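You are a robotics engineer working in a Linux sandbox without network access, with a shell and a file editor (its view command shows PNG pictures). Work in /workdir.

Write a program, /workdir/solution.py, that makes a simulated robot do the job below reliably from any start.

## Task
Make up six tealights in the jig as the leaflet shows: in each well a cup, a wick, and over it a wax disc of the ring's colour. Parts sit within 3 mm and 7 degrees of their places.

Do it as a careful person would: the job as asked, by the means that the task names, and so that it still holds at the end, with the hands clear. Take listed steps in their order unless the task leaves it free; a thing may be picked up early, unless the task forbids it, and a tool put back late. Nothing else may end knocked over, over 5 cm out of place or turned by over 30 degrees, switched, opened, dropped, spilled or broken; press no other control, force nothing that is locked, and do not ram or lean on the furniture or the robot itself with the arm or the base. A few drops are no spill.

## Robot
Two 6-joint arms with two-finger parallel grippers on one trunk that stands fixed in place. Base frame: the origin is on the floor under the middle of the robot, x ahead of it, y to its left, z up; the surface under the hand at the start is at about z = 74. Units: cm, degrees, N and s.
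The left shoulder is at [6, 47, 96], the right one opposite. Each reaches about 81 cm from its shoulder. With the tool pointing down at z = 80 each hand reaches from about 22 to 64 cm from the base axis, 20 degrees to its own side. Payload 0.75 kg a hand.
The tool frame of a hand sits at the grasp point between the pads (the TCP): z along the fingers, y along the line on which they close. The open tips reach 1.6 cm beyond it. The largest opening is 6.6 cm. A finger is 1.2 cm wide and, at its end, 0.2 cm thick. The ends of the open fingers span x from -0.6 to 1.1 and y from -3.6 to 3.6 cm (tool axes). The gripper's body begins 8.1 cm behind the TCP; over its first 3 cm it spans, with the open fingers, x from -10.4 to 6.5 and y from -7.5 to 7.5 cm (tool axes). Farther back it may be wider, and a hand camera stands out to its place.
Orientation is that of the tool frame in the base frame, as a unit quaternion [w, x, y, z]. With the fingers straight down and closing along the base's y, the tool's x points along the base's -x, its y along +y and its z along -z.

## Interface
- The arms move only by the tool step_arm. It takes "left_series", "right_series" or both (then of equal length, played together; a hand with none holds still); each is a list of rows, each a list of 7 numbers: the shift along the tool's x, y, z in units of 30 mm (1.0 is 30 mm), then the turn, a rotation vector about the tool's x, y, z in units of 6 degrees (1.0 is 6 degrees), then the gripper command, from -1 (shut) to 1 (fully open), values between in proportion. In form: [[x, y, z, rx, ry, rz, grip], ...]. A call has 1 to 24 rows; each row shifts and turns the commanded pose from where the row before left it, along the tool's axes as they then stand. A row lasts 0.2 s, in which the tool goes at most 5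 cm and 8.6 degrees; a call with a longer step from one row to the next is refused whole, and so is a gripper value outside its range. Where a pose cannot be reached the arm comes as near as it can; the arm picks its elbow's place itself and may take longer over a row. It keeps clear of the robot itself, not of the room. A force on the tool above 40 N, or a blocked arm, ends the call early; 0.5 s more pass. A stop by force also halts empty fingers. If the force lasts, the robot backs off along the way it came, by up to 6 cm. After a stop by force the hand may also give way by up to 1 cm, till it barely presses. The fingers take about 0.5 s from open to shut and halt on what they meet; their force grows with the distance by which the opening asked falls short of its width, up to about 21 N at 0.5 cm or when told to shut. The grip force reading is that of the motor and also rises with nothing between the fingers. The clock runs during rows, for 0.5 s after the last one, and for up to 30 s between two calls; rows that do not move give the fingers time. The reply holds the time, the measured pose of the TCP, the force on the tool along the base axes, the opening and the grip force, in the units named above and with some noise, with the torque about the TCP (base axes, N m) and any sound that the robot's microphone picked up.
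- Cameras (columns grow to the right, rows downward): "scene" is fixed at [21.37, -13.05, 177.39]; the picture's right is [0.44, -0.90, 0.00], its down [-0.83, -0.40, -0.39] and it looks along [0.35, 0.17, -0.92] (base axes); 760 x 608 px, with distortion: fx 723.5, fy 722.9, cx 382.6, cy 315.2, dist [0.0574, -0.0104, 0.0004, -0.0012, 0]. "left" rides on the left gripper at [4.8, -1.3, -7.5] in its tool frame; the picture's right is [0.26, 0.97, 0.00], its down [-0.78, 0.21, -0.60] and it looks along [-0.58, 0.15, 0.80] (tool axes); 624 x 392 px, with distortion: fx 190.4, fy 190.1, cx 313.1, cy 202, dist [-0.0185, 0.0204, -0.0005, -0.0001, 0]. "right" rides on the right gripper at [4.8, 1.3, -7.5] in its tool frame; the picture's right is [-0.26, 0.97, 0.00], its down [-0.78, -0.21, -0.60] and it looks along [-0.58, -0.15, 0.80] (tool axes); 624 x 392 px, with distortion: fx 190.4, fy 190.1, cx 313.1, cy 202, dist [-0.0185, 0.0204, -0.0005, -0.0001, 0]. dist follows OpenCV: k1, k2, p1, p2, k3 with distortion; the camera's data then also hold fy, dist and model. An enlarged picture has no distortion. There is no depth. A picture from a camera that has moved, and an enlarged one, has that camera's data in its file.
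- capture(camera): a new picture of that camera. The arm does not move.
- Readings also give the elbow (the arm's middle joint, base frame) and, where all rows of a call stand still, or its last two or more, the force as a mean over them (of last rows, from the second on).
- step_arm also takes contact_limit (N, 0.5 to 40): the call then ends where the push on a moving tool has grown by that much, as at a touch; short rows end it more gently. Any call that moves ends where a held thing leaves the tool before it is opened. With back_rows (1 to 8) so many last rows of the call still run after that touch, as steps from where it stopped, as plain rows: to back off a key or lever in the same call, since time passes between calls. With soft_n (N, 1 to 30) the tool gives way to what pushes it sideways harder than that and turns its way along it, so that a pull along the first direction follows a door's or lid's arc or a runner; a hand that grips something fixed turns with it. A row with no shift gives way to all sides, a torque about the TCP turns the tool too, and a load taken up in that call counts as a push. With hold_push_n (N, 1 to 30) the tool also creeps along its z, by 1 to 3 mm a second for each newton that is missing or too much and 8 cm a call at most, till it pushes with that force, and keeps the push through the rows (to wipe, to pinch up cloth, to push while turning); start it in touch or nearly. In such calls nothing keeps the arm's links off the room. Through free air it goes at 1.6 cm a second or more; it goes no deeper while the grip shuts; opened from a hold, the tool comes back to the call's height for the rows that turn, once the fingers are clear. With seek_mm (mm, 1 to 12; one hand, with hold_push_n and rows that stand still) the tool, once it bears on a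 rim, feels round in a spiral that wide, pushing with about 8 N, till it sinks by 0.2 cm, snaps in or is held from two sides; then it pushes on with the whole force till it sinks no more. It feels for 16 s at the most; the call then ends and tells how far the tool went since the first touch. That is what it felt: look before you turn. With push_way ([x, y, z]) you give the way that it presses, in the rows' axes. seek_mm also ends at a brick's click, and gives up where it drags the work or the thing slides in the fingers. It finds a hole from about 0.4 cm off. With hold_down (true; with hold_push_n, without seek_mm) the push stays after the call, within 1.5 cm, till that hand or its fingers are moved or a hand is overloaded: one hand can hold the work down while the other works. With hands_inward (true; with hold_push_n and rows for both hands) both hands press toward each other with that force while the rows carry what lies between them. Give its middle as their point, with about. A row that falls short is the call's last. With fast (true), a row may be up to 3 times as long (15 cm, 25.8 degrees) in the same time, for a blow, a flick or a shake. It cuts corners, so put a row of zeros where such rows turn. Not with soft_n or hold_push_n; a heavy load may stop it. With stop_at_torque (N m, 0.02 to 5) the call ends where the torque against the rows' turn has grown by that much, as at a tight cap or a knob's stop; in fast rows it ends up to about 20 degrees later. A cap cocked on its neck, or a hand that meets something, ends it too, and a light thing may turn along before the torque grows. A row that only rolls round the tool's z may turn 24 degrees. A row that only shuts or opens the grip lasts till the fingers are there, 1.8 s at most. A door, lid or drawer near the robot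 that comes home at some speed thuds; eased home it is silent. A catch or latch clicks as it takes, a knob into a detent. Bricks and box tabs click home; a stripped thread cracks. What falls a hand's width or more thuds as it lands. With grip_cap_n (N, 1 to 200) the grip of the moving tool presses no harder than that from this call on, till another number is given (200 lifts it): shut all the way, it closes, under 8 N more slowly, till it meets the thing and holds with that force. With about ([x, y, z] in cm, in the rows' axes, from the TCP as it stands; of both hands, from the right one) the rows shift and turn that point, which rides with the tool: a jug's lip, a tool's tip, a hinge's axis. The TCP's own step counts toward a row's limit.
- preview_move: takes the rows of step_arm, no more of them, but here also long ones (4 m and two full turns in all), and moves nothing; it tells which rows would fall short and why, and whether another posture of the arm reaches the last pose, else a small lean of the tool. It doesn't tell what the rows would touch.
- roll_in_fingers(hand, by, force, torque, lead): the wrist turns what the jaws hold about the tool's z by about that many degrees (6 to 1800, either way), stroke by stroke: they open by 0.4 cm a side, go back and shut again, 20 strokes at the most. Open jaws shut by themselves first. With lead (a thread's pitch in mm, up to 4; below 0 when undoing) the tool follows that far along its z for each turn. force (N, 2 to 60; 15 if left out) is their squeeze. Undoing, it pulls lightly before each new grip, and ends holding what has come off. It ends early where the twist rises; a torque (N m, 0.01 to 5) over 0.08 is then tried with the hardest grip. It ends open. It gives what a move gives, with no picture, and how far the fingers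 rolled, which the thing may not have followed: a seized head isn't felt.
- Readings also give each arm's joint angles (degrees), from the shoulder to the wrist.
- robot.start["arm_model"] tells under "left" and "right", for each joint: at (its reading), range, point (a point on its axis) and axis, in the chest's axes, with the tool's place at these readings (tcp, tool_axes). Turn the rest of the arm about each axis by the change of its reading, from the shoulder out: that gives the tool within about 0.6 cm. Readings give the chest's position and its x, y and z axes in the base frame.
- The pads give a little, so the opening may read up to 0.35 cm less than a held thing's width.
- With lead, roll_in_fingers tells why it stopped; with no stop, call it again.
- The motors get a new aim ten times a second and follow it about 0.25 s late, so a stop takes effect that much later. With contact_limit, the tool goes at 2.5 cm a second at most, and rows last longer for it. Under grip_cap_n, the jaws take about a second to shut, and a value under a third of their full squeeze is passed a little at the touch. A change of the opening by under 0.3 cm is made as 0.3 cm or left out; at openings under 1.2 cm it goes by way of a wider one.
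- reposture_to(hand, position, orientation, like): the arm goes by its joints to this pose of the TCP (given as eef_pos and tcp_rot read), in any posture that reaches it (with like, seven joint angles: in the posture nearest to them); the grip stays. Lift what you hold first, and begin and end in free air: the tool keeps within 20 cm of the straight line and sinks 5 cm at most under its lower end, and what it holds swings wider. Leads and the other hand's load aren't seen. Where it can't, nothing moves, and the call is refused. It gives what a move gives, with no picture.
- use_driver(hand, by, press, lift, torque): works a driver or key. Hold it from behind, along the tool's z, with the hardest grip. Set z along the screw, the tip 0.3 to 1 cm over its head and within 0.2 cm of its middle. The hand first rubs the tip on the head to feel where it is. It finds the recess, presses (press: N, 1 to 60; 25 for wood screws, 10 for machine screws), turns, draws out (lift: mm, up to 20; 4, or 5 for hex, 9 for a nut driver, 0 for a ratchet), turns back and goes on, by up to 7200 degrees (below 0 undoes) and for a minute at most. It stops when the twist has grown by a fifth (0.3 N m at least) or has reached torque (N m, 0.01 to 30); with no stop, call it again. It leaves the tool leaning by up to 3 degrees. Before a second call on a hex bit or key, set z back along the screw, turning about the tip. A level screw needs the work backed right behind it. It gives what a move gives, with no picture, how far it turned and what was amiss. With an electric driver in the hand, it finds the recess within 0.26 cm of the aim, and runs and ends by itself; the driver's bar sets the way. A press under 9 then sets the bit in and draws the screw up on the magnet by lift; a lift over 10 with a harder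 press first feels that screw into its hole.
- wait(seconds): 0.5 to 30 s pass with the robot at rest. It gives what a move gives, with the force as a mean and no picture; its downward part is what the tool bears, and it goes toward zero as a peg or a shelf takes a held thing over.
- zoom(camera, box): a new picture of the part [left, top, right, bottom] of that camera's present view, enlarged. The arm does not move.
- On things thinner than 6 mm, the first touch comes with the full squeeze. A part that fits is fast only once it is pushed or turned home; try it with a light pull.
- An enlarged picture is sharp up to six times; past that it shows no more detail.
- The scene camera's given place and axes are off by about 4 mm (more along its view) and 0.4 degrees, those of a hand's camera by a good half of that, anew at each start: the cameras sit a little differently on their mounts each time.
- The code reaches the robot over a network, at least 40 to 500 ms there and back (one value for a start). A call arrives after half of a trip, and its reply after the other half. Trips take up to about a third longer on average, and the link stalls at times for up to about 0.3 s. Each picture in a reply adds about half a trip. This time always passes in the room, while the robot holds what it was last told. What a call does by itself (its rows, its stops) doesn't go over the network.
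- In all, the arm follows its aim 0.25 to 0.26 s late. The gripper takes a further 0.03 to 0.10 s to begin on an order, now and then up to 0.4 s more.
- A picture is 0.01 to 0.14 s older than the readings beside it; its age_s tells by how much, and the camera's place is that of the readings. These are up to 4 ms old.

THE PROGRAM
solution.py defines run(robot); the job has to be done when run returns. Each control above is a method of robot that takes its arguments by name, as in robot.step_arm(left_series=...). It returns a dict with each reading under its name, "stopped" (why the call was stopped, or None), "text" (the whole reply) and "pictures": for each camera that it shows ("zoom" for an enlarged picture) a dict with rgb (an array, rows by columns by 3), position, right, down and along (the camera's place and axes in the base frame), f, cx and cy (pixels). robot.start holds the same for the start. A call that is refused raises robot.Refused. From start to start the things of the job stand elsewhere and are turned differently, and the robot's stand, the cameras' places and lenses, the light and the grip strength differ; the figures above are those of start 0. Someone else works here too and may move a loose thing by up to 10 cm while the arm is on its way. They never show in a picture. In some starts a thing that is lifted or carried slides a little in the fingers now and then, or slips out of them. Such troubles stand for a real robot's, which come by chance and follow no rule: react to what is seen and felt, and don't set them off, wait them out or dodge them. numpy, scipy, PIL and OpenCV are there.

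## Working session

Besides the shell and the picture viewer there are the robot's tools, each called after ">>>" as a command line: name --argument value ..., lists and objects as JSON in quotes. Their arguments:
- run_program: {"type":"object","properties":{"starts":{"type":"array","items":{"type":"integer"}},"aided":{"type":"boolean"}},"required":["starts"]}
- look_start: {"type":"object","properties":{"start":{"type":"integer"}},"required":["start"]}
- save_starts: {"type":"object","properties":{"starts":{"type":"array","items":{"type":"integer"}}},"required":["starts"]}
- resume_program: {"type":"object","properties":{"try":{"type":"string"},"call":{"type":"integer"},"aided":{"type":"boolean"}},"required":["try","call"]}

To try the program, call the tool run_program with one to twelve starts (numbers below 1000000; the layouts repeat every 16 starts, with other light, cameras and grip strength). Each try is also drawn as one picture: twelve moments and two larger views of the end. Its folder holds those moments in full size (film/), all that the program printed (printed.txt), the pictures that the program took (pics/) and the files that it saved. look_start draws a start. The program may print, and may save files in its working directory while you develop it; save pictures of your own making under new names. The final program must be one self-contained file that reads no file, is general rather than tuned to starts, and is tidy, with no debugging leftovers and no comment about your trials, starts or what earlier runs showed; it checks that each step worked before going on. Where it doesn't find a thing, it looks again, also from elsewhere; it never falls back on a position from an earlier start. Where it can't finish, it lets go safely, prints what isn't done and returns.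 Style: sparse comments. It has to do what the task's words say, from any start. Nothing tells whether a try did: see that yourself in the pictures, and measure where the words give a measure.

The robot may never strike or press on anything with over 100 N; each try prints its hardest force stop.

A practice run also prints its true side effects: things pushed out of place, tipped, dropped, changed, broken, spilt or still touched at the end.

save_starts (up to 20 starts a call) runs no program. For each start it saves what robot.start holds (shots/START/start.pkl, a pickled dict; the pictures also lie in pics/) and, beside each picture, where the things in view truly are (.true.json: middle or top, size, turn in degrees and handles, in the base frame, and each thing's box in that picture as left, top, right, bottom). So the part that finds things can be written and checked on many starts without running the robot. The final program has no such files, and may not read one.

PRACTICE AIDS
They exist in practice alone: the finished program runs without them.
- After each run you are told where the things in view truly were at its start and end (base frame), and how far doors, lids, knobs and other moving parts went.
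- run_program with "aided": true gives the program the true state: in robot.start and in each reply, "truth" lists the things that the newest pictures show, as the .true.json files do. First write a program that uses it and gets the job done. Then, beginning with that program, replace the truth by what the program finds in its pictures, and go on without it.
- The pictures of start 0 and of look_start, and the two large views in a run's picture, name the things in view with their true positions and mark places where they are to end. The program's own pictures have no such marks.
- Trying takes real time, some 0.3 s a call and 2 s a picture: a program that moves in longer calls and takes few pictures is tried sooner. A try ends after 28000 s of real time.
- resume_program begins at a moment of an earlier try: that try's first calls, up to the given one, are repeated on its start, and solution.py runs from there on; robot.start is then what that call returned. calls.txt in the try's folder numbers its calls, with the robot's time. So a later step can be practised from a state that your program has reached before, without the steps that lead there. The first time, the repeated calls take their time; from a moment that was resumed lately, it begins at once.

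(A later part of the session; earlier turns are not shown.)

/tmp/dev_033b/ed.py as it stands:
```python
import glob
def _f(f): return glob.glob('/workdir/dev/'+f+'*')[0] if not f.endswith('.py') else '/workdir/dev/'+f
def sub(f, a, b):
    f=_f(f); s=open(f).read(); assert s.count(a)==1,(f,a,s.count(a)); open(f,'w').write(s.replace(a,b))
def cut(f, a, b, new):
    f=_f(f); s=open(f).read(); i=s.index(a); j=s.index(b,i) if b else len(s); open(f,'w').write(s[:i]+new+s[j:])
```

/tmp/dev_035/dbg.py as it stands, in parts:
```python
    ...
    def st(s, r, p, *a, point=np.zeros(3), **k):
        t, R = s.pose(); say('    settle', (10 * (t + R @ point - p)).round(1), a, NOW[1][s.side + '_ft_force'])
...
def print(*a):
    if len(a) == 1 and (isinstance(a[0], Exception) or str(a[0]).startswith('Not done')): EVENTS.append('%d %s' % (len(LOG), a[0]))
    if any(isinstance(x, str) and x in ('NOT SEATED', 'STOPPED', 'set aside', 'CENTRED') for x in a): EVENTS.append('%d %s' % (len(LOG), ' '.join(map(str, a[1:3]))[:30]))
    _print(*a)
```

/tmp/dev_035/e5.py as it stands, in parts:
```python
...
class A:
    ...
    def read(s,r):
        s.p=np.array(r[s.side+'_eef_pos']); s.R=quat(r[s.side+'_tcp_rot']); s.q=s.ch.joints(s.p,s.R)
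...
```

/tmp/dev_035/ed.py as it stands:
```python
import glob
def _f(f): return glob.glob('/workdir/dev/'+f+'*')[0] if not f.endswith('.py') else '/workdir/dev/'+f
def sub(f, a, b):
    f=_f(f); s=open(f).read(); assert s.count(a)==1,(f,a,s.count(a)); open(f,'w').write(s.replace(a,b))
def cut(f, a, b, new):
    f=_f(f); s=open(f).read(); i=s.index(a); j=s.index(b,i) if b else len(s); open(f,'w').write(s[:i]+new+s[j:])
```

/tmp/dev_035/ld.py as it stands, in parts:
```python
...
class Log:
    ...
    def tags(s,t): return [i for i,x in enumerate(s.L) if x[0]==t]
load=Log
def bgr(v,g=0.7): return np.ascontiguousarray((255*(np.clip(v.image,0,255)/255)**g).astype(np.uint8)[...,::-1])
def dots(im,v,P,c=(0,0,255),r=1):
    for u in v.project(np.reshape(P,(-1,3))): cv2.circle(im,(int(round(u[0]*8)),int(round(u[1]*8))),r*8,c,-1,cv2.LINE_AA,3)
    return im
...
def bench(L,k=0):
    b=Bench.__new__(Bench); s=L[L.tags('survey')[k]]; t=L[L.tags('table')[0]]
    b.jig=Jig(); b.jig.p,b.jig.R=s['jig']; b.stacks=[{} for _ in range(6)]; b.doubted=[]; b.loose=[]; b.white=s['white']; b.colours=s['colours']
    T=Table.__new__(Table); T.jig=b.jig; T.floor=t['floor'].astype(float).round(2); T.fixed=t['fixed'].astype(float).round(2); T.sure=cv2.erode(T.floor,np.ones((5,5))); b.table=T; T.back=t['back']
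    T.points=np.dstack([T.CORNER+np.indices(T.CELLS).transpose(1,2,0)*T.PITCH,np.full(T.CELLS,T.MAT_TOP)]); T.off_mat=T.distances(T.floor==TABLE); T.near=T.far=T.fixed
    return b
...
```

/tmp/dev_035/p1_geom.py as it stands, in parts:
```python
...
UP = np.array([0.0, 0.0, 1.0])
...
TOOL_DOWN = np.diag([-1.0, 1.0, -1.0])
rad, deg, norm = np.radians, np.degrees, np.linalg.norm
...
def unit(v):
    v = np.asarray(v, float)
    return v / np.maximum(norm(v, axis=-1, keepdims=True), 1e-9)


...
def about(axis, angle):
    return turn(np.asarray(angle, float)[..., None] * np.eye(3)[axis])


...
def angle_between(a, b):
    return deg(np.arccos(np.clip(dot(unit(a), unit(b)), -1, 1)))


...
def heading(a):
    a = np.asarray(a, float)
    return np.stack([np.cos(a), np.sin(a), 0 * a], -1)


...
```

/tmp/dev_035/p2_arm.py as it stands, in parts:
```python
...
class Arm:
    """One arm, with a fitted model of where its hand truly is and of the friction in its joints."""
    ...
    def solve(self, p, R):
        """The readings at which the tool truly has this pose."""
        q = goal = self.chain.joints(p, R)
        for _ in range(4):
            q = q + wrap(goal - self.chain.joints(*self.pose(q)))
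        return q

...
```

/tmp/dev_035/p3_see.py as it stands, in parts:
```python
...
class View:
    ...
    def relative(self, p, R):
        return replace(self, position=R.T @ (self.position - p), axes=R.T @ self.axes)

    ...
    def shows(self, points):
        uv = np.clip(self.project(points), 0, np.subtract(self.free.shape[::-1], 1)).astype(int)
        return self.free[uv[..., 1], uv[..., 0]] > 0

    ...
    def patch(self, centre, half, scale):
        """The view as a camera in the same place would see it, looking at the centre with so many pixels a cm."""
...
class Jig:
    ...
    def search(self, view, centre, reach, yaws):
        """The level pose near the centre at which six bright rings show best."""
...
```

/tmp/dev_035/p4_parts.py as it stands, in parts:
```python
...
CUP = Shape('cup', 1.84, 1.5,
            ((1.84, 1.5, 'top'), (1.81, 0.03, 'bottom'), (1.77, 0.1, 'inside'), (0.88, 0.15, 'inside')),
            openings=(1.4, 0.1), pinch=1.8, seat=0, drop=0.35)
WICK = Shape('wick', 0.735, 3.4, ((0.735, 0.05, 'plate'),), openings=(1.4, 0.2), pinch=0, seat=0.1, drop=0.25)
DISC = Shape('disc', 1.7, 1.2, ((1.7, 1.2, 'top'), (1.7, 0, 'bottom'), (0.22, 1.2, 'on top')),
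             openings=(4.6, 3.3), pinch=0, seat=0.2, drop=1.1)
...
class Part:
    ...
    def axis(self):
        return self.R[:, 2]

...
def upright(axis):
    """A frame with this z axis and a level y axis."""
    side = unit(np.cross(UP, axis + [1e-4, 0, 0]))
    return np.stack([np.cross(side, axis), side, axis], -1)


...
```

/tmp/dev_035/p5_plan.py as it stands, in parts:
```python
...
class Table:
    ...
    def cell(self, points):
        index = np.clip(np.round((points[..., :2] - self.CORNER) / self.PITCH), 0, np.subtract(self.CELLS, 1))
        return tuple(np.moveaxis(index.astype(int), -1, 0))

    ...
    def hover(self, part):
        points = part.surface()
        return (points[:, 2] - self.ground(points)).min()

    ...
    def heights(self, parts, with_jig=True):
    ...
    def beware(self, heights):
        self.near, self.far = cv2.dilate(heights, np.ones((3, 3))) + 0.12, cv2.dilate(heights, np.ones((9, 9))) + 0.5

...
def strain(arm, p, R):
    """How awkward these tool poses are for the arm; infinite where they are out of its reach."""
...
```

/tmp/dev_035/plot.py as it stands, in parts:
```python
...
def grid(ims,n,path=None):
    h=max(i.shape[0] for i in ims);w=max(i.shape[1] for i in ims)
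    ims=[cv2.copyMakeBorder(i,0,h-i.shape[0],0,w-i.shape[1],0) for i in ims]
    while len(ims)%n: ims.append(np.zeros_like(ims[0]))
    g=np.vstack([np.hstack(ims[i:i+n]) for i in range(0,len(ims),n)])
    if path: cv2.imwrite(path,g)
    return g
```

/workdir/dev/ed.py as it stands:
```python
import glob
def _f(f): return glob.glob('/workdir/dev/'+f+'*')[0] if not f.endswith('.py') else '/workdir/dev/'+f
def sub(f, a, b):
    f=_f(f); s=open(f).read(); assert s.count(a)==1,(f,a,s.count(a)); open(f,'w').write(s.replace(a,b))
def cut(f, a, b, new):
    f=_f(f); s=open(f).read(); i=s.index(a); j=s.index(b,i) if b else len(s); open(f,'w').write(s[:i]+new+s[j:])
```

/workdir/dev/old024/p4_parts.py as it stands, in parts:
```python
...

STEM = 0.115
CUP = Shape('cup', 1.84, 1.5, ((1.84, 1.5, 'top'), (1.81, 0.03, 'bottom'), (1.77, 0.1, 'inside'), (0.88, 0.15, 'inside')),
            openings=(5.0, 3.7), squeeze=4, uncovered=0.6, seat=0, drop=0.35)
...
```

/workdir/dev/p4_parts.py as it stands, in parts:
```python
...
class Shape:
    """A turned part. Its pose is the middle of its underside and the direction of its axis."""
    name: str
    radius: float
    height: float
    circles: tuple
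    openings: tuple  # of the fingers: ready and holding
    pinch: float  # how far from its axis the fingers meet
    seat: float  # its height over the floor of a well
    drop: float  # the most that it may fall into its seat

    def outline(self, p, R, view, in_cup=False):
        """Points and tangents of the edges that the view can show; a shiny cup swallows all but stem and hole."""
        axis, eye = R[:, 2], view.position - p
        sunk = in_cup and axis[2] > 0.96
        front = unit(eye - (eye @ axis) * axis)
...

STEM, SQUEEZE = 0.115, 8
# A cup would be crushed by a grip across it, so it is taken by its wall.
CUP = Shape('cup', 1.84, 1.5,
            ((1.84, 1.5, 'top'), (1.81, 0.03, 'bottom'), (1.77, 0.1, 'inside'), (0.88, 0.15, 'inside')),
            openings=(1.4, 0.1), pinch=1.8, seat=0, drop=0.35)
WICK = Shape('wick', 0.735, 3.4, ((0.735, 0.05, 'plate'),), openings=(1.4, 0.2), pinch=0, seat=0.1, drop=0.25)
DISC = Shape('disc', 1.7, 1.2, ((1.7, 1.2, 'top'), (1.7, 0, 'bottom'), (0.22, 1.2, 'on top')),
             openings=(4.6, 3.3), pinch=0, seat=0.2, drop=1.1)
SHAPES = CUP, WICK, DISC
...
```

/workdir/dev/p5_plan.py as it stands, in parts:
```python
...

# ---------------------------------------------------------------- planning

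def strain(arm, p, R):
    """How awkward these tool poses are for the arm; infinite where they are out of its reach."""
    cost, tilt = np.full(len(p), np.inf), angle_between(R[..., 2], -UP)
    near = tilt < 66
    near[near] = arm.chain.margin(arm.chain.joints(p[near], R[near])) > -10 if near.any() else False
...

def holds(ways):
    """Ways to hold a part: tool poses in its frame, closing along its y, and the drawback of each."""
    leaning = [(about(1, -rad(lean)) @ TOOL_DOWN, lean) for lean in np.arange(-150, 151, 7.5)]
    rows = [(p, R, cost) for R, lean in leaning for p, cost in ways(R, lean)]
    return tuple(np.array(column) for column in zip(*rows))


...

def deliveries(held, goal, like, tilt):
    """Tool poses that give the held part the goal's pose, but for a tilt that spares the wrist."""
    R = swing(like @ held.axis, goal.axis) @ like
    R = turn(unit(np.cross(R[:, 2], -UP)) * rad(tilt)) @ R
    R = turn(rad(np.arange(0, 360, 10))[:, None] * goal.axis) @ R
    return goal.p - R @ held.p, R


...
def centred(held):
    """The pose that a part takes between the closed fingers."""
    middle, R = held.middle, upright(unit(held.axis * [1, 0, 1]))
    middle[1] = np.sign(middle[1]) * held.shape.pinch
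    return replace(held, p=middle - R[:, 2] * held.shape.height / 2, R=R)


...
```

View /tmp/a.png

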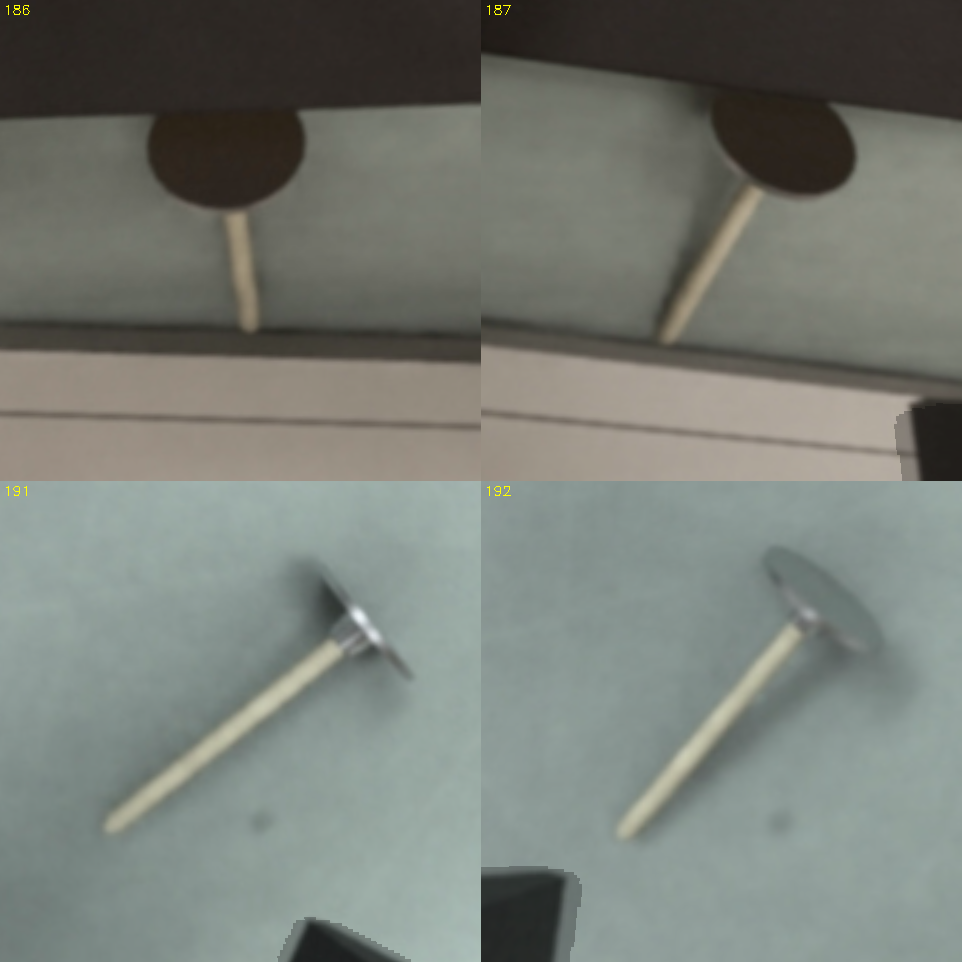

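```bash
cd /workdir && cat > /tmp/edit1.py <<'E'
exec(open('/workdir/dev/ed.py').read())
sub('p4_parts',"    openings: tuple  # of the fingers: ready and holding\n","")
sub('p4_parts',"""STEM, SQUEEZE = 0.115, 8
""","""STEM = 0.115
""")
sub('p4_parts',"""            openings=(1.4, 0.1), pinch=1.8, seat=0, drop=0.35)""","""            pinch=1.8, seat=0, drop=0.35)""")
sub('p4_parts',"openings=(1.4, 0.2), pinch=0","pinch=0")
sub('p4_parts',"""             openings=(4.6, 3.3), pinch=0""","""             pinch=0""")
sub('p5_plan',"""# ---------------------------------------------------------------- planning
""","""# ---------------------------------------------------------------- planning

SQUEEZE = 8  # newtons
SPARE = 1.3  # how much wider than a part the fingers come and go

""")
cut('p5_plan','def holds(ways):','def deliveries',
'''def holds(ways, width):
    """Ways to hold a part: tool poses in its frame, closing along its y, each with its drawback and width."""
    leaning = [(about(1, -rad(lean)) @ TOOL_DOWN, lean) for lean in np.arange(-150, 151, 7.5)]
    return [(p, R, cost, width) for R, lean in leaning for p, cost in ways(R, lean)]


def foot_holds():
    """A lying wick can also be taken across its foot or by the foot's faces, if only to be laid down elsewhere."""
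    for aside in (-0.2, 0.1, 0.35):
        for R in about(1, rad(np.arange(90, 271, 7.5))) @ TOOL_DOWN:
            yield -R @ [aside, 0, 1.28], R, 11 + 5 * abs(aside - 0.1), 1.45
        for R in about(0, rad([-90, 90])):
            yield -R @ [aside, 0, 1.88], R, 12 + 5 * abs(aside - 0.1), 0.1


HOLDS = {shape: [np.array(column) for column in zip(*rows)] for shape, rows in (
    (CUP, holds(cup_holds, 0.1)), (WICK, holds(wick_holds, 0.1) + list(foot_holds())), (DISC, holds(disc_holds, 3.3)))}


def grasps(arm, table, part, slack):
    """Every hold turned round the part's axis, as tool poses with their costs."""
    p, R, _, widths = HOLDS[part.shape]
    spins = upright(part.axis) @ about(2, rad(np.arange(0, 360, 10 if part.tilt > 10 else 15)))
    p, R = part.p + p @ np.swapaxes(spins, 1, 2), spins[:, None] @ R
    cost = strain(arm, p.reshape(-1, 3), R.reshape(-1, 3, 3)).reshape(p.shape[:2])
    for width in set(widths):
        fit = np.isfinite(cost) & (widths == width)
        room = table.room(p[fit], R[fit], (width, width + SPARE))
        cost[fit] += np.where(room > -slack, 0.6 * np.exp(-np.maximum(room, 0) / 0.3) - 40 * np.minimum(room, 0), np.inf)
    return p, R, cost


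''')
sub('p5_plan',"""    middle, R = held.middle, upright(unit(held.axis * [1, 0, 1]))
""","""    if held.shape is WICK and abs(held.axis[1]) > 0.7:
        return replace(held, p=held.p * [1, 0, 1], R=upright(unit(held.axis * [0, 1, 0])))
    middle, R = held.middle, upright(unit(held.axis * [1, 0, 1]))
""")
E
python3 /tmp/edit1.py; cat > /tmp/t32.py <<'E'
exec(open('dev/ld.py').read())
class Rb:
    def __init__(s,n): s.start=pickle.load(open(f'/workdir/shots/{n%16}/start.pkl','rb'))
def arms(n): r=Rb(n); return [Arm(r,s) for s in('left','right')]
def best(arm,b,part):
    p,R,c=grasps(arm,b.table,part,0.8); c=c+HOLDS[WICK][2]; k=np.unravel_index(c.argmin(),c.shape)
    if not np.isfinite(c[k]): return 'none'
    w=HOLDS[WICK][3][k[1]]; h=part.relative(p[k],R[k]); kind='dia' if w>1 else 'face' if abs(h.axis[1])>.7 else 'stem'
    return '%s cost %.1f room %.2f tilt %.0f beta %.0f ys %.0f q %s'%(kind,c[k],b.table.room(p[k][None],R[k][None],(w,w+SPARE))[0],angle_between(R[k][:,2],-UP),angle_between(h.axis,-UP),deg(np.arcsin(R[k][2,1])),deg(arm.solve(p[k],R[k])).round())
for run,n,idx in (('035_start20',20,187),('035_start19',19,286),('035_start19',19,257),('035_start27',27,None)):
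    L=load(run); b=bench(L,1); A=arms(n)
    ids=[i for i in L.tags('ident') if L[i]['part'].tilt>60]
    if idx: ids=[i for i in ids if abs(i-idx)<2]
    for i in ids[:6]:
        part=L[i]['part']; b.table.beware(b.table.heights([])+np.clip(b.table.hover(part),-.3,.3))
        arm=min(A,key=lambda a:norm(a.chain.shoulder-part.p)); print(run,i,part,best(arm,b,part))
L=load('035_start19'); b=bench(L,1); A=arms(19); b.table.back=90; b.table.beware(np.full(b.table.CELLS,74.0))
for d in (50,62,68,74):
  for a in range(0,181,20):
    ax=np.sin(rad(101))*heading(rad(a-30))+np.cos(rad(101))*UP
    part=Part(WICK,A[0].chain.shoulder*[1,1,0]+d*heading(rad(-30))+[0,0,74.72],upright(ax))
    print(d,a,best(A[0],b,part))
E
time python3 /tmp/t32.py
```

```text
035_start20 188 <wick [ 67.6  -17.38  74.7 ] t101@3 s0.57> stem cost 34.6 room -0.29 tilt 35 beta 135 ys -10 q [  27.   10.  -29.  -11.   38. -144.]
035_start19 287 <wick [69.44 11.68 74.61] t101@-134 s0.60> face cost 14.2 room 0.22 tilt 41 beta 90 ys 11 q [-29.  10. -30.  -4.  29.  22.]
035_start19 258 <wick [66.75 12.78 74.62] t101@-90 s0.65> stem cost 30.9 room -0.39 tilt 39 beta 105 ys 39 q [-35.  11. -31.  27.  36.  46.]
035_start27 147 <wick [ 45.88 -11.32  74.71] t101@92 s0.66> stem cost 11.6 room -0.00 tilt 11 beta 90 ys 0 q [ 46.  18. -37.  -8.  79. -43.]
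035_start27 150 <wick [ 45.91 -11.21  74.58] t101@92 s0.67> stem cost 11.7 room -0.00 tilt 11 beta 90 ys 0 q [ 46.  17. -37.  -8.  79. -43.]
035_start27 206 <wick [68.62 31.81 74.66] t101@-2 s0.57> stem cost 22.7 room -0.02 tilt 27 beta 127 ys 0 q [-15.  17. -39.   9.  42. 161.]
035_start27 212 <wick [33.31 20.42 74.75] t101@37 s0.56> stem cost 10.9 room -0.01 tilt 48 beta 53 ys 0 q [-22.  33. -86. -42.  73. 147.]
035_start27 215 <wick [33.38 20.45 74.71] t101@38 s0.66> stem cost 10.9 room -0.01 tilt 48 beta 53 ys 0 q [-22.  33. -86. -43.  73. 147.]
035_start27 218 <wick [33.39 20.46 74.69] t101@38 s0.67> stem cost 10.9 room -0.01 tilt 48 beta 53 ys 0 q [-22.  33. -86. -43.  73. 147.]
50 0 stem cost 11.3 room 0.01 tilt 19 beta 83 ys 0 q [-30.  14. -32.  -0.  91.  -0.]
50 20 stem cost 11.2 room 0.01 tilt 19 beta 83 ys 0 q [-27.  16. -35.  -5.  89. -16.]
50 40 stem cost 11.2 room 0.01 tilt 19 beta 83 ys 0 q [-25.  19. -42. -10.  83. -32.]
50 60 stem cost 11.2 room -0.02 tilt 26 beta 75 ys 0 q [-20.  19. -43. -20.  83. -45.]
50 80 stem cost 9.5 room 0.02 tilt 41 beta 60 ys 0 q [-14.  19. -50. -37.  82. -51.]
50 100 stem cost 9.6 room 0.02 tilt 41 beta 60 ys 0 q [-12.  28. -69. -46.  65. -56.]
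50 120 stem cost 9.8 room 0.02 tilt 41 beta 60 ys 0 q [-13.  35. -85. -59.  48. -58.]
50 140 stem cost 10.2 room 0.02 tilt 41 beta 60 ys 0 q [-16.  41. -98. -80.  33. -55.]
50 160 stem cost 10.4 room 0.05 tilt 19 beta 83 ys 0 q [-26.  43. -90. -16.  27.  37.]
50 180 stem cost 10.3 room 0.05 tilt 19 beta 83 ys 0 q [-30.  44. -92.  -0.  24.   0.]
62 0 dia cost 11.8 room 0.16 tilt 12 beta 112 ys 0 q [-30.  17. -34.  -0.  61.  -0.]
62 20 dia cost 12.0 room 0.16 tilt 12 beta 112 ys 0 q [-31.  16. -33.   5.  62. -23.]
62 40 dia cost 12.3 room 0.09 tilt 19 beta 120 ys 0 q [-34.  19. -40.  16.  56. -52.]
62 60 dia cost 13.1 room 0.09 tilt 19 beta 120 ys 0 q [-36.  12. -27.  19.  68. -72.]
62 80 face cost 12.7 room 0.46 tilt 23 beta 90 ys -11 q [-25.  22. -47. -20.  50.  24.]
62 100 face cost 12.6 room 0.58 tilt 15 beta 90 ys -11 q [-27.  17. -35. -11.  61.  -3.]
62 120 stem cost 10.0 room -0.02 tilt 49 beta 53 ys 0 q [-15.  15. -45. -57.  60. 105.]
62 140 stem cost 9.8 room 0.01 tilt 26 beta 75 ys 0 q [-23.  23. -52. -26.  46.  63.]
62 160 stem cost 9.5 room 0.01 tilt 26 beta 75 ys 0 q [-26.  28. -60. -18.  34.  37.]
62 180 stem cost 9.3 room 0.01 tilt 26 beta 75 ys 0 q [-30.  29. -63.  -0.  30.   0.]
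68 0 dia cost 12.5 room 0.02 tilt 27 beta 127 ys 0 q [-30.  12. -29.  -0.  47.  -0.]
68 20 dia cost 13.3 room 0.02 tilt 27 beta 127 ys 0 q [-33.  10. -24.  13.  52. -29.]
68 40 dia cost 15.3 room 0.10 tilt 42 beta 142 ys 0 q [-39.  11. -31.  43.  48. -72.]
68 60 face cost 14.8 room 0.22 tilt 41 beta 90 ys -11 q [-20.  10. -30. -42.  51.  58.]
68 80 face cost 13.4 room 0.34 tilt 32 beta 90 ys -11 q [-25.  13. -32. -24.  47.  25.]
68 100 face cost 13.0 room 0.34 tilt 32 beta 90 ys -11 q [-28.  18. -41.  -9.  36.  -5.]
68 120 face cost 13.2 room 0.34 tilt 32 beta 90 ys -11 q [-32.  17. -40.  12.  37. -43.]
68 140 stem cost 9.8 room -0.02 tilt 49 beta 53 ys 0 q [-19.  14. -42. -58.  43.  89.]
68 160 stem cost 9.6 room 0.01 tilt 26 beta 75 ys 0 q [-26.  13. -31. -13.  49.  30.]
68 180 stem cost 9.4 room 0.01 tilt 26 beta 75 ys 0 q [-30.  16. -36.  -0.  44.   0.]
74 0 none
74 20 none
74 40 none
74 60 none
74 80 none
74 100 face cost 16.7 room 0.29 tilt 51 beta 90 ys -11 q [-30.  10. -35.   3.  14. -18.]
74 120 stem cost 32.9 room -0.53 tilt 47 beta 75 ys 39 q [-28.   9. -33.  -9.  19.  70.]
74 140 stem cost 27.9 room -0.45 tilt 52 beta 52 ys 20 q [-23.   9. -34. -54.  26.  94.]
74 160 stem cost 15.6 room -0.17 tilt 49 beta 52 ys 10 q [-27.  10. -36. -31.  19.  51.]
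74 180 stem cost 9.1 room -0.02 tilt 49 beta 53 ys 0 q [-30.  11. -36.  -0.  16.   0.]
real	0m4.262s
user	0m3.280s
sys	0m0.469s
```

```bash
cd /workdir && cat > /tmp/t33.py <<'E'
exec(open('dev/ld.py').read())
L=load('035_start20'); b=bench(L,1); part=L[188]['part']; print(part, part.p+3.4*part.axis)
for dy in (-1,0,1):
    P=part.p+np.outer(np.arange(-2,1,.2),[1,0,0])+[0,dy,0]; print(b.table.floor[b.table.cell(P)])
v=L[186]['v']; w=L[187]['v']; print(v.position,w.position)
ims=[]
for v in (v,w):
    pv=v.patch(part.middle,3,80); im=bgr(pv)
    for x in np.arange(-1.5,0.1,.5): dots(im,pv,np.r_[part.p[:2],74.9]+[x,0,0]+np.outer(np.linspace(-2,2,9),[0,1,0]),(0,0,255))
    for x in np.arange(68.5,71,.5): dots(im,pv,np.r_[x,part.p[1],74]+np.outer(np.linspace(-2,2,9),[0,1,0]),(255,0,0))
    ims.append(im)
s=L[L.tags('scene')[2]]['v']; print(s.f)
for i in L.tags('scene')[:22]:
    s=L[i]['v']
    if s.shows(part.middle) and s.f>2000: pv=s.patch(part.middle,10,24); ims.append(bgr(pv))
grid(ims[:4],2,'/tmp/a.png')
E
python3 /tmp/t33.py; python3 -c "
import json
for t in json.load(open('/workdir/shots/4/pics/000_scene.true.json'))['things']: print(t)" | cut -c1-200 | grep -v "cup\|disc"
```

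```text
<wick [ 67.6  -17.38  74.7 ] t101@3 s0.57> [ 70.93 -17.21  74.06]
[74.9 74.9 74.9 74.9 74.9 74.9 74.9 74.9 74.  74.  74.  74.  74.  74.  74. ]
[74.9 74.9 74.9 74.9 74.9 74.9 74.9 74.9 74.  74.  74.  74.  74.  74.  74. ]
[74.9 74.9 74.9 74.9 74.9 74.9 74.9 74.9 74.  74.  74.  74.  74.  74.  74. ]
[ 57.91 -16.73  85.02] [ 60.88 -23.26  84.64]
944.2
{'name': 'tealight jig', 'centre': [46.2, -2.8, 75.1], 'size': [20.4, 13.8, 2.2], 'yaw': -2.0, 'tilt': 0, 'foot_top_z': [74.0, 76.2], 'box': [357, 328, 458, 456]}
{'name': 'wick', 'centre': [68.6, 37.9, 75.7], 'size': [1.5, 1.5, 3.4], 'yaw': 162.0, 'tilt': 0, 'foot_top_z': [74.0, 77.4], 'box': [296, 171, 303, 186]}
{'name': 'wick', 'centre': [62.8, 16.6, 75.7], 'size': [1.5, 1.5, 3.4], 'yaw': 167.0, 'tilt': 0, 'foot_top_z': [74.0, 77.4], 'box': [359, 257, 367, 270]}
{'name': 'wick', 'centre': [59.3, 34.1, 76.6], 'size': [1.5, 1.5, 3.4], 'yaw': 164.0, 'tilt': 0, 'foot_top_z': [74.9, 78.3], 'box': [274, 211, 283, 225]}
{'name': 'wick', 'centre': [62.5, -25.5, 76.6], 'size': [1.5, 1.5, 3.4], 'yaw': -175.0, 'tilt': 0, 'foot_top_z': [74.9, 78.3], 'box': [553, 409, 564, 419]}
{'name': 'wick', 'centre': [48.8, -29.6, 76.6], 'size': [1.5, 1.5, 3.4], 'yaw': -155.0, 'tilt': 0, 'foot_top_z': [74.9, 78.3], 'box': [524, 494, 534, 503]}
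```

View /tmp/a.png

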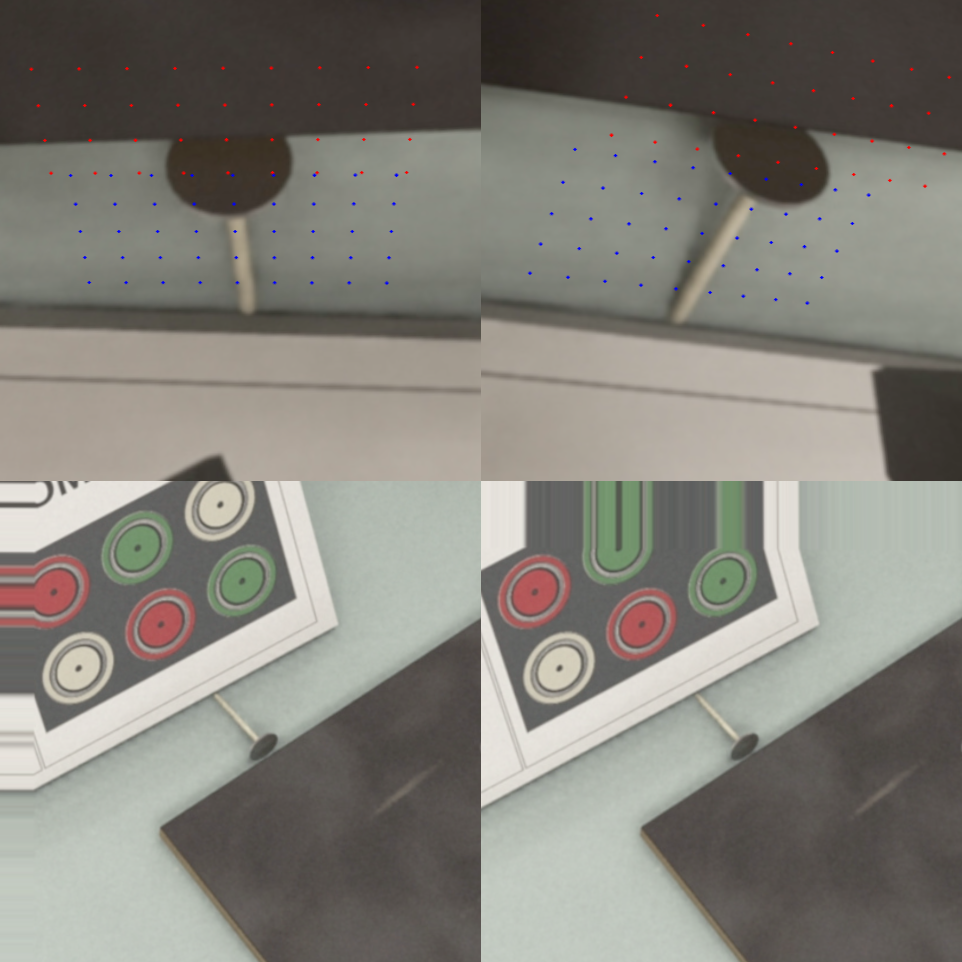

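```bash
cd /workdir && cat > /tmp/t34.py <<'E'
import glob,re,sys
for f in sorted(glob.glob('/workdir/runs/0[23][0-9]_*/printed.txt')):
    if f<'/workdir/runs/024': continue
    ls=[re.sub(' +',' ',l.strip()) for l in open(f)]
    last=None;g=None;st=None
    for i,l in enumerate(ls):
        if 'ident <' in l: last=l
        if ' grasp ' in l and last and '<wick' in last: g=l; st=None
        elif g and 'settle' in l and st is None: st=l
        elif g and (' held ' in l or not l[:1].isdigit()):
            t=int(re.search(r'\] t(\d+)@',last).group(1))
            if t>15: print(f.split('/')[3][:12],re.search(r'\] (t\S+)',last).group(1),last.split('hover')[1],re.sub(r' q \[.*?\]','',g).split(' ',3)[3],'|',st and st.split('settle')[1].split('(')[0],'|',l.split('beta')[-1] if 'held' in l else l)
            g=None
E
python3 /tmp/t34.py | cut -c1-200
```

```text
024_start0 t85@3  -0.15 right tilt 3 beta 83 [ 1.93 -0. 1.77] room [-0.25] |  False [0.8 1.01 2.13]  | the wick is not in the fingers as it was
024_start0 t89@4  -0.31 right tilt 11 beta 83 [ 1.93 -0. 1.77] room [-0.29] | None | no room to grip the wick
024_start0 t85@3  -0.11 right tilt 3 beta 83 [ 1.93 -0. 1.77] room [-0.23] |  False [0.86 0.9 1.94]  | the wick is not in the fingers as it was
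024_start0 t85@3  -0.14 right tilt 2 beta 83 [ 1.93 -0. 1.77] room [-0.22] |  False [1.76 0.95 1.76]  | the wick is not in the fingers as it was
024_start0 t83@3  -0.04 right tilt 13 beta 75 [ 1.87 -0. 2.07] room [-0.17] |  True [ 0.37 -0.8 -0.29]  | the wick is not in the fingers as it was
024_start3 t106@87  0.07 left tilt 32 beta 75 [ 1.39 -0. 1.94] room [-0.09] |  False [-1.69 0.05 -1.09]  | the wick is not in the fingers as it was
024_start3 t105@86  0.05 left tilt 25 beta 82 [ 1.43 -0. 1.7 ] room [-0.09] |  True [ 0.16 0.71 -0.6 ]  |  83 d [ 0. -0.04 0.04] 0.2 deg s0.58 w 0.12
024_start3 t100@-90  0.20 left tilt 31 beta 112 [-1.64 -0. 0.93] room [-0.29] |  False [-1.16 0.36 -1.68]  | the wick is not in the fingers as it was
024_start3 t100@-118  0.00 left tilt 39 beta 105 [-1.41 -0. 1.19] room [-0.33] |  False [-0.76 -2.68 0.91]  |  105 d [-0.02 -0.01 -0. ] 0.2 deg s0.51 w 0.09
024_start3 t98@12  0.06 left tilt 38 beta 60 [ 1.64 -0. 2.62] room [0.05] | None | stopped in row 3 (left hand): the force on the tool passed its limit at 56 N (the readings are from after the stop); 
024_start3 t100@11  -0.08 left tilt 32 beta 68 [ 1.31 -0. 2.16] room [0.06] |  True [ 0. -0.23 -0.5 ]  |  68 d [-0.02 -0. 0.04] 0.4 deg s0.55 w 0.14
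024_start3 t117@-91  0.09 right tilt 3 beta 120 [-1.56 -0. 0.77] room [-0.26] |  True [-0.88 0.09 0.5 ]  | the wick is not in the fingers as it was
033_start11 t101@93  -0.24 right tilt 11 beta 90 [ 1.5 -0. 1.44] room [0.04] |  [-0.3 -0.6 -0. ]  |  90 d [ 0.09 -0.01 0.02] 0.1 deg s0.59 w 0.12
033_start11 t101@-2  -0.25 left tilt 19 beta 120 [1.91 0. 0.54] room [-0.09] |  [-0.2 0.4 1.4]  |  121 d [-0.05 -0.01 -0.05] 1.6 deg s0.47 w 0.12
033_start3 t125@84  -0.37 left tilt 43 beta 82 [-1.29 0. 1.33] room [0.04] |  [ 0.4 -0.5 1.5]  |  81 d [-0.01 -0.01 0. ] 0.2 deg s0.29 w 0.14
033_start3 t101@-90  -0.10 left tilt 39 beta 105 [1.7 0. 1.08] room [-0.39] |  [ 0.7 -1.2 3. ]  |  106 d [-0.14 -0.01 -0.09] 0.1 deg s0.49 w 0.09
033_start4 t101@93  -0.12 left tilt 26 beta 75 [-1. 0. 1.8] room [0.02] | None | no wick there
033_start4 t101@-81  -0.07 right tilt 10 beta 97 [-1.39 -0. 1.3 ] room [0.01] |  [-0.7 -0.1 -0.4]  |  97 d [0.6 0. 0.42] 0.0 deg s0.13 w 0.00
033_start4 t101@-81  0.01 right tilt 10 beta 97 [-1.39 -0. 1.3 ] room [0.01] |  [-1.2 -1. -1.9]  |  91 d [0.5 0. 0.56] 6.0 deg s0.11 w 0.00
033_start4 t101@91  -0.07 right tilt 3 beta 97 [-1.39 0. 1.3 ] room [0.02] |  [ 0.3 -0.3 0. ]  |  109 d [0.86 0. 0.07] 12.0 deg s0.16 w 0.00
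033_start4 t101@-80  -0.05 right tilt 10 beta 97 [-1.39 -0. 1.3 ] room [0.01] |  [ 1. -0.1 0.1]  |  98 d [0. 0. 0.] 0.0 deg s0.06 w 0.00
033_start6 t101@-3  -0.22 right tilt 22 beta 60 [1.69 0. 2.59] room [-0.25] | None | no room to grip the wick
033_start6 t101@97  0.01 left tilt 41 beta 60 [ 0.91 -0. 2.14] room [0.02] |  [ 0.4 -0.2 0.1]  |  60 d [0. 0. 0.] 0.0 deg s-0.03 w 0.00
033_start6 t101@97  0.01 left tilt 41 beta 60 [ 0.91 -0. 2.14] room [0.02] |  [-0.7 0.2 0.2]  |  60 d [0. 0. 0.] 0.0 deg s0.04 w 0.00
033_start6 t81@-84  -0.03 left tilt 46 beta 52 [1.52 0. 2.84] room [0.16] | None | no wick there
033_start6 t87@90  -0.13 left tilt 5 beta 83 [ 1.98 -0. 1.74] room [-0.37] |  [ 1.4 -1.3 2.6]  |  88 d [0.74 0. 0.23] 5.9 deg s0.08 w 0.00
033_start6 t105@-91  -0.11 left tilt 0 beta 105 [1.7 0. 1.08] room [-0.02] | None | no wick there
033_start9 t101@89  0.05 left tilt 41 beta 60 [ 0.91 -0. 2.14] room [0.02] |  [ 1. 0.1 -0.6]  |  51 d [-0.15 0. 0.33] 9.1 deg s0.59 w 0.14
033_start9 t39@-91  0.05 right tilt 16 beta 23 [0.58 0. 3.56] room [0.27] |  [0.6 0.5 0.4]  |  17 d [-0.92 0. -0.28] 5.4 deg s0.11 w 0.00
033_start9 t101@178  0.08 right tilt 19 beta 83 [ 1.98 -0. 1.74] room [-0.08] | None | no room to grip the wick
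033_start9 t101@178  -0.00 right tilt 19 beta 83 [ 1.98 -0. 1.74] room [-0.08] | None | no room to grip the wick
033_start9 t101@90  0.18 right tilt 26 beta 75 [ 1.44 -0. 1.91] room [-0.02] |  [-0.1 -0.5 -0.7]  |  69 d [-0.21 -0. 0.16] 6.4 deg s0.45 w 0.14
033_start9 t101@130  -0.15 left tilt 26 beta 75 [-1. 0. 1.8] room [0.02] |  [ 0.6 -0.1 0.8]  |  73 d [ 0.03 -0.02 0.04] 1.4 deg s0.70 w 0.10
033_start9 t101@-177  0.05 right tilt 4 beta 105 [-1.36 -0. 1.16] room [-0.] | None | no wick there
033_start9 t101@-175  -0.01 right tilt 4 beta 105 [-1.36 -0. 1.16] room [-0.] | None | no wick there
033_start9 t91@-96  -0.20 right tilt 4 beta 105 [-1.36 0. 1.16] room [-0.] | None | no room to grip the wick
033_start9 t94@97  -0.24 left tilt 4 beta 105 [-1.36 -0. 1.16] room [-0.] | None | no room to grip the wick
033_start9 t101@132  -0.05 right tilt 26 beta 75 [-1. 0. 1.8] room [0.02] |  [-0.1 0.8 0. ]  |  74 d [0.05 0. 0.04] 0.6 deg s0.64 w 0.14
033_start9 t101@89  -0.00 right tilt 10 beta 97 [-1.39 0. 1.3 ] room [0.01] | None | no wick there
033_start9 t101@-89  -0.36 left tilt 11 beta 90 [1.5 0. 1.44] room [-0.04] |  [1.4 0. 1.6]  |  90 d [-0.03 -0. -0.04] 0.0 deg s-0.04 w 0.00
033_start9 t101@98  0.02 left tilt 41 beta 60 [ 0.91 -0. 2.14] room [0.02] |  [ 0.1 -0.7 -0.3]  |  78 d [ 0.19 -0. -0.5 ] 18.3 deg s0.06 w 0.00
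033_start9 t101@92  -0.30 left tilt 26 beta 75 [-1. 0. 1.8] room [0.02] | None | no wick there
035_start19 t101@88  -0.11 left tilt 15 beta 90 [-1.05 0. 1.44] room [-0.06] |  [ 0.7 -0.3 -0.4]  |  91 d [ 0.04 -0.01 0.01] 0.8 deg s0.64 w 0.08
035_start19 t101@-79  0.11 left tilt 26 beta 75 [1.44 0. 1.91] room [-0.02] |  [ 0.1 0. -0.5]  |  75 d [ 0.01 -0. 0.01] 0.2 deg s0.23 w 0.16
035_start19 t101@-90  -0.10 left tilt 39 beta 105 [1.7 0. 1.08] room [-0.39] |  [ 0.6 -0.9 4. ]  |  87 d [ 1.04 -0. 0.92] 18.1 deg s0.24 w 0.00
035_start25 t101@89  0.08 left tilt 41 beta 60 [ 0.91 -0. 2.14] room [0.02] |  [0. 0.7 0.4]  |  66 d [-0.27 -0. -0.51] 6.3 deg s0.18 w 0.00
035_start25 t42@-90  0.09 right tilt 5 beta 38 [-0.75 -0. 2.41] room [0.21] |  [-0.5 -0.3 -1.8]  |  37 d [0.51 0. 0.42] 0.5 deg s0.17 w 0.11
035_start25 t101@118  0.08 left tilt 41 beta 60 [ 0.91 -0. 2.14] room [0.02] |  [0.2 0.2 0.6]  |  60 d [-0.04 0.01 -0.02] 0.2 deg s0.55 w 0.11
035_start25 t101@1  0.06 right tilt 28 beta 128 [-1.73 0. 0.34] room [-0.18] |  [-0.4 -0.2 0.1]  |  127 d [ 0.03 -0.01 0.01] 0.8 deg s0.31 w 0.14
035_start25 t101@101  0.05 right tilt 26 beta 75 [ 1.44 -0. 1.91] room [-0.02] |  [ 0.3 -0.3 0.1]  |  69 d [ 0.05 -0.02 0.23] 6.3 deg s0.46 w 0.14
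035_start27 t101@92  -0.14 right tilt 11 beta 90 [ 1.75 -0. 1.44] room [-0.] |  [-0.1 0.3 -0.2]  |  90 d [ 0.12 -0.02 0.04] 0.8 deg s0.66 w 0.11
035_start27 t101@-2  -0.06 left tilt 19 beta 120 [1.91 0. 0.54] room [-0.02] |  [-0.1 0.3 -0.1]  |  124 d [-0.04 0.05 -0.13] 4.3 deg s0.52 w 0.11
035_start27 t101@38  -0.03 left tilt 48 beta 53 [-0.52 0. 2.11] room [-0.01] |  [-0.5 0.4 -0.1]  |  52 d [ 0.01 0.03 -0.02] 0.7 deg s0.56 w 0.07
```

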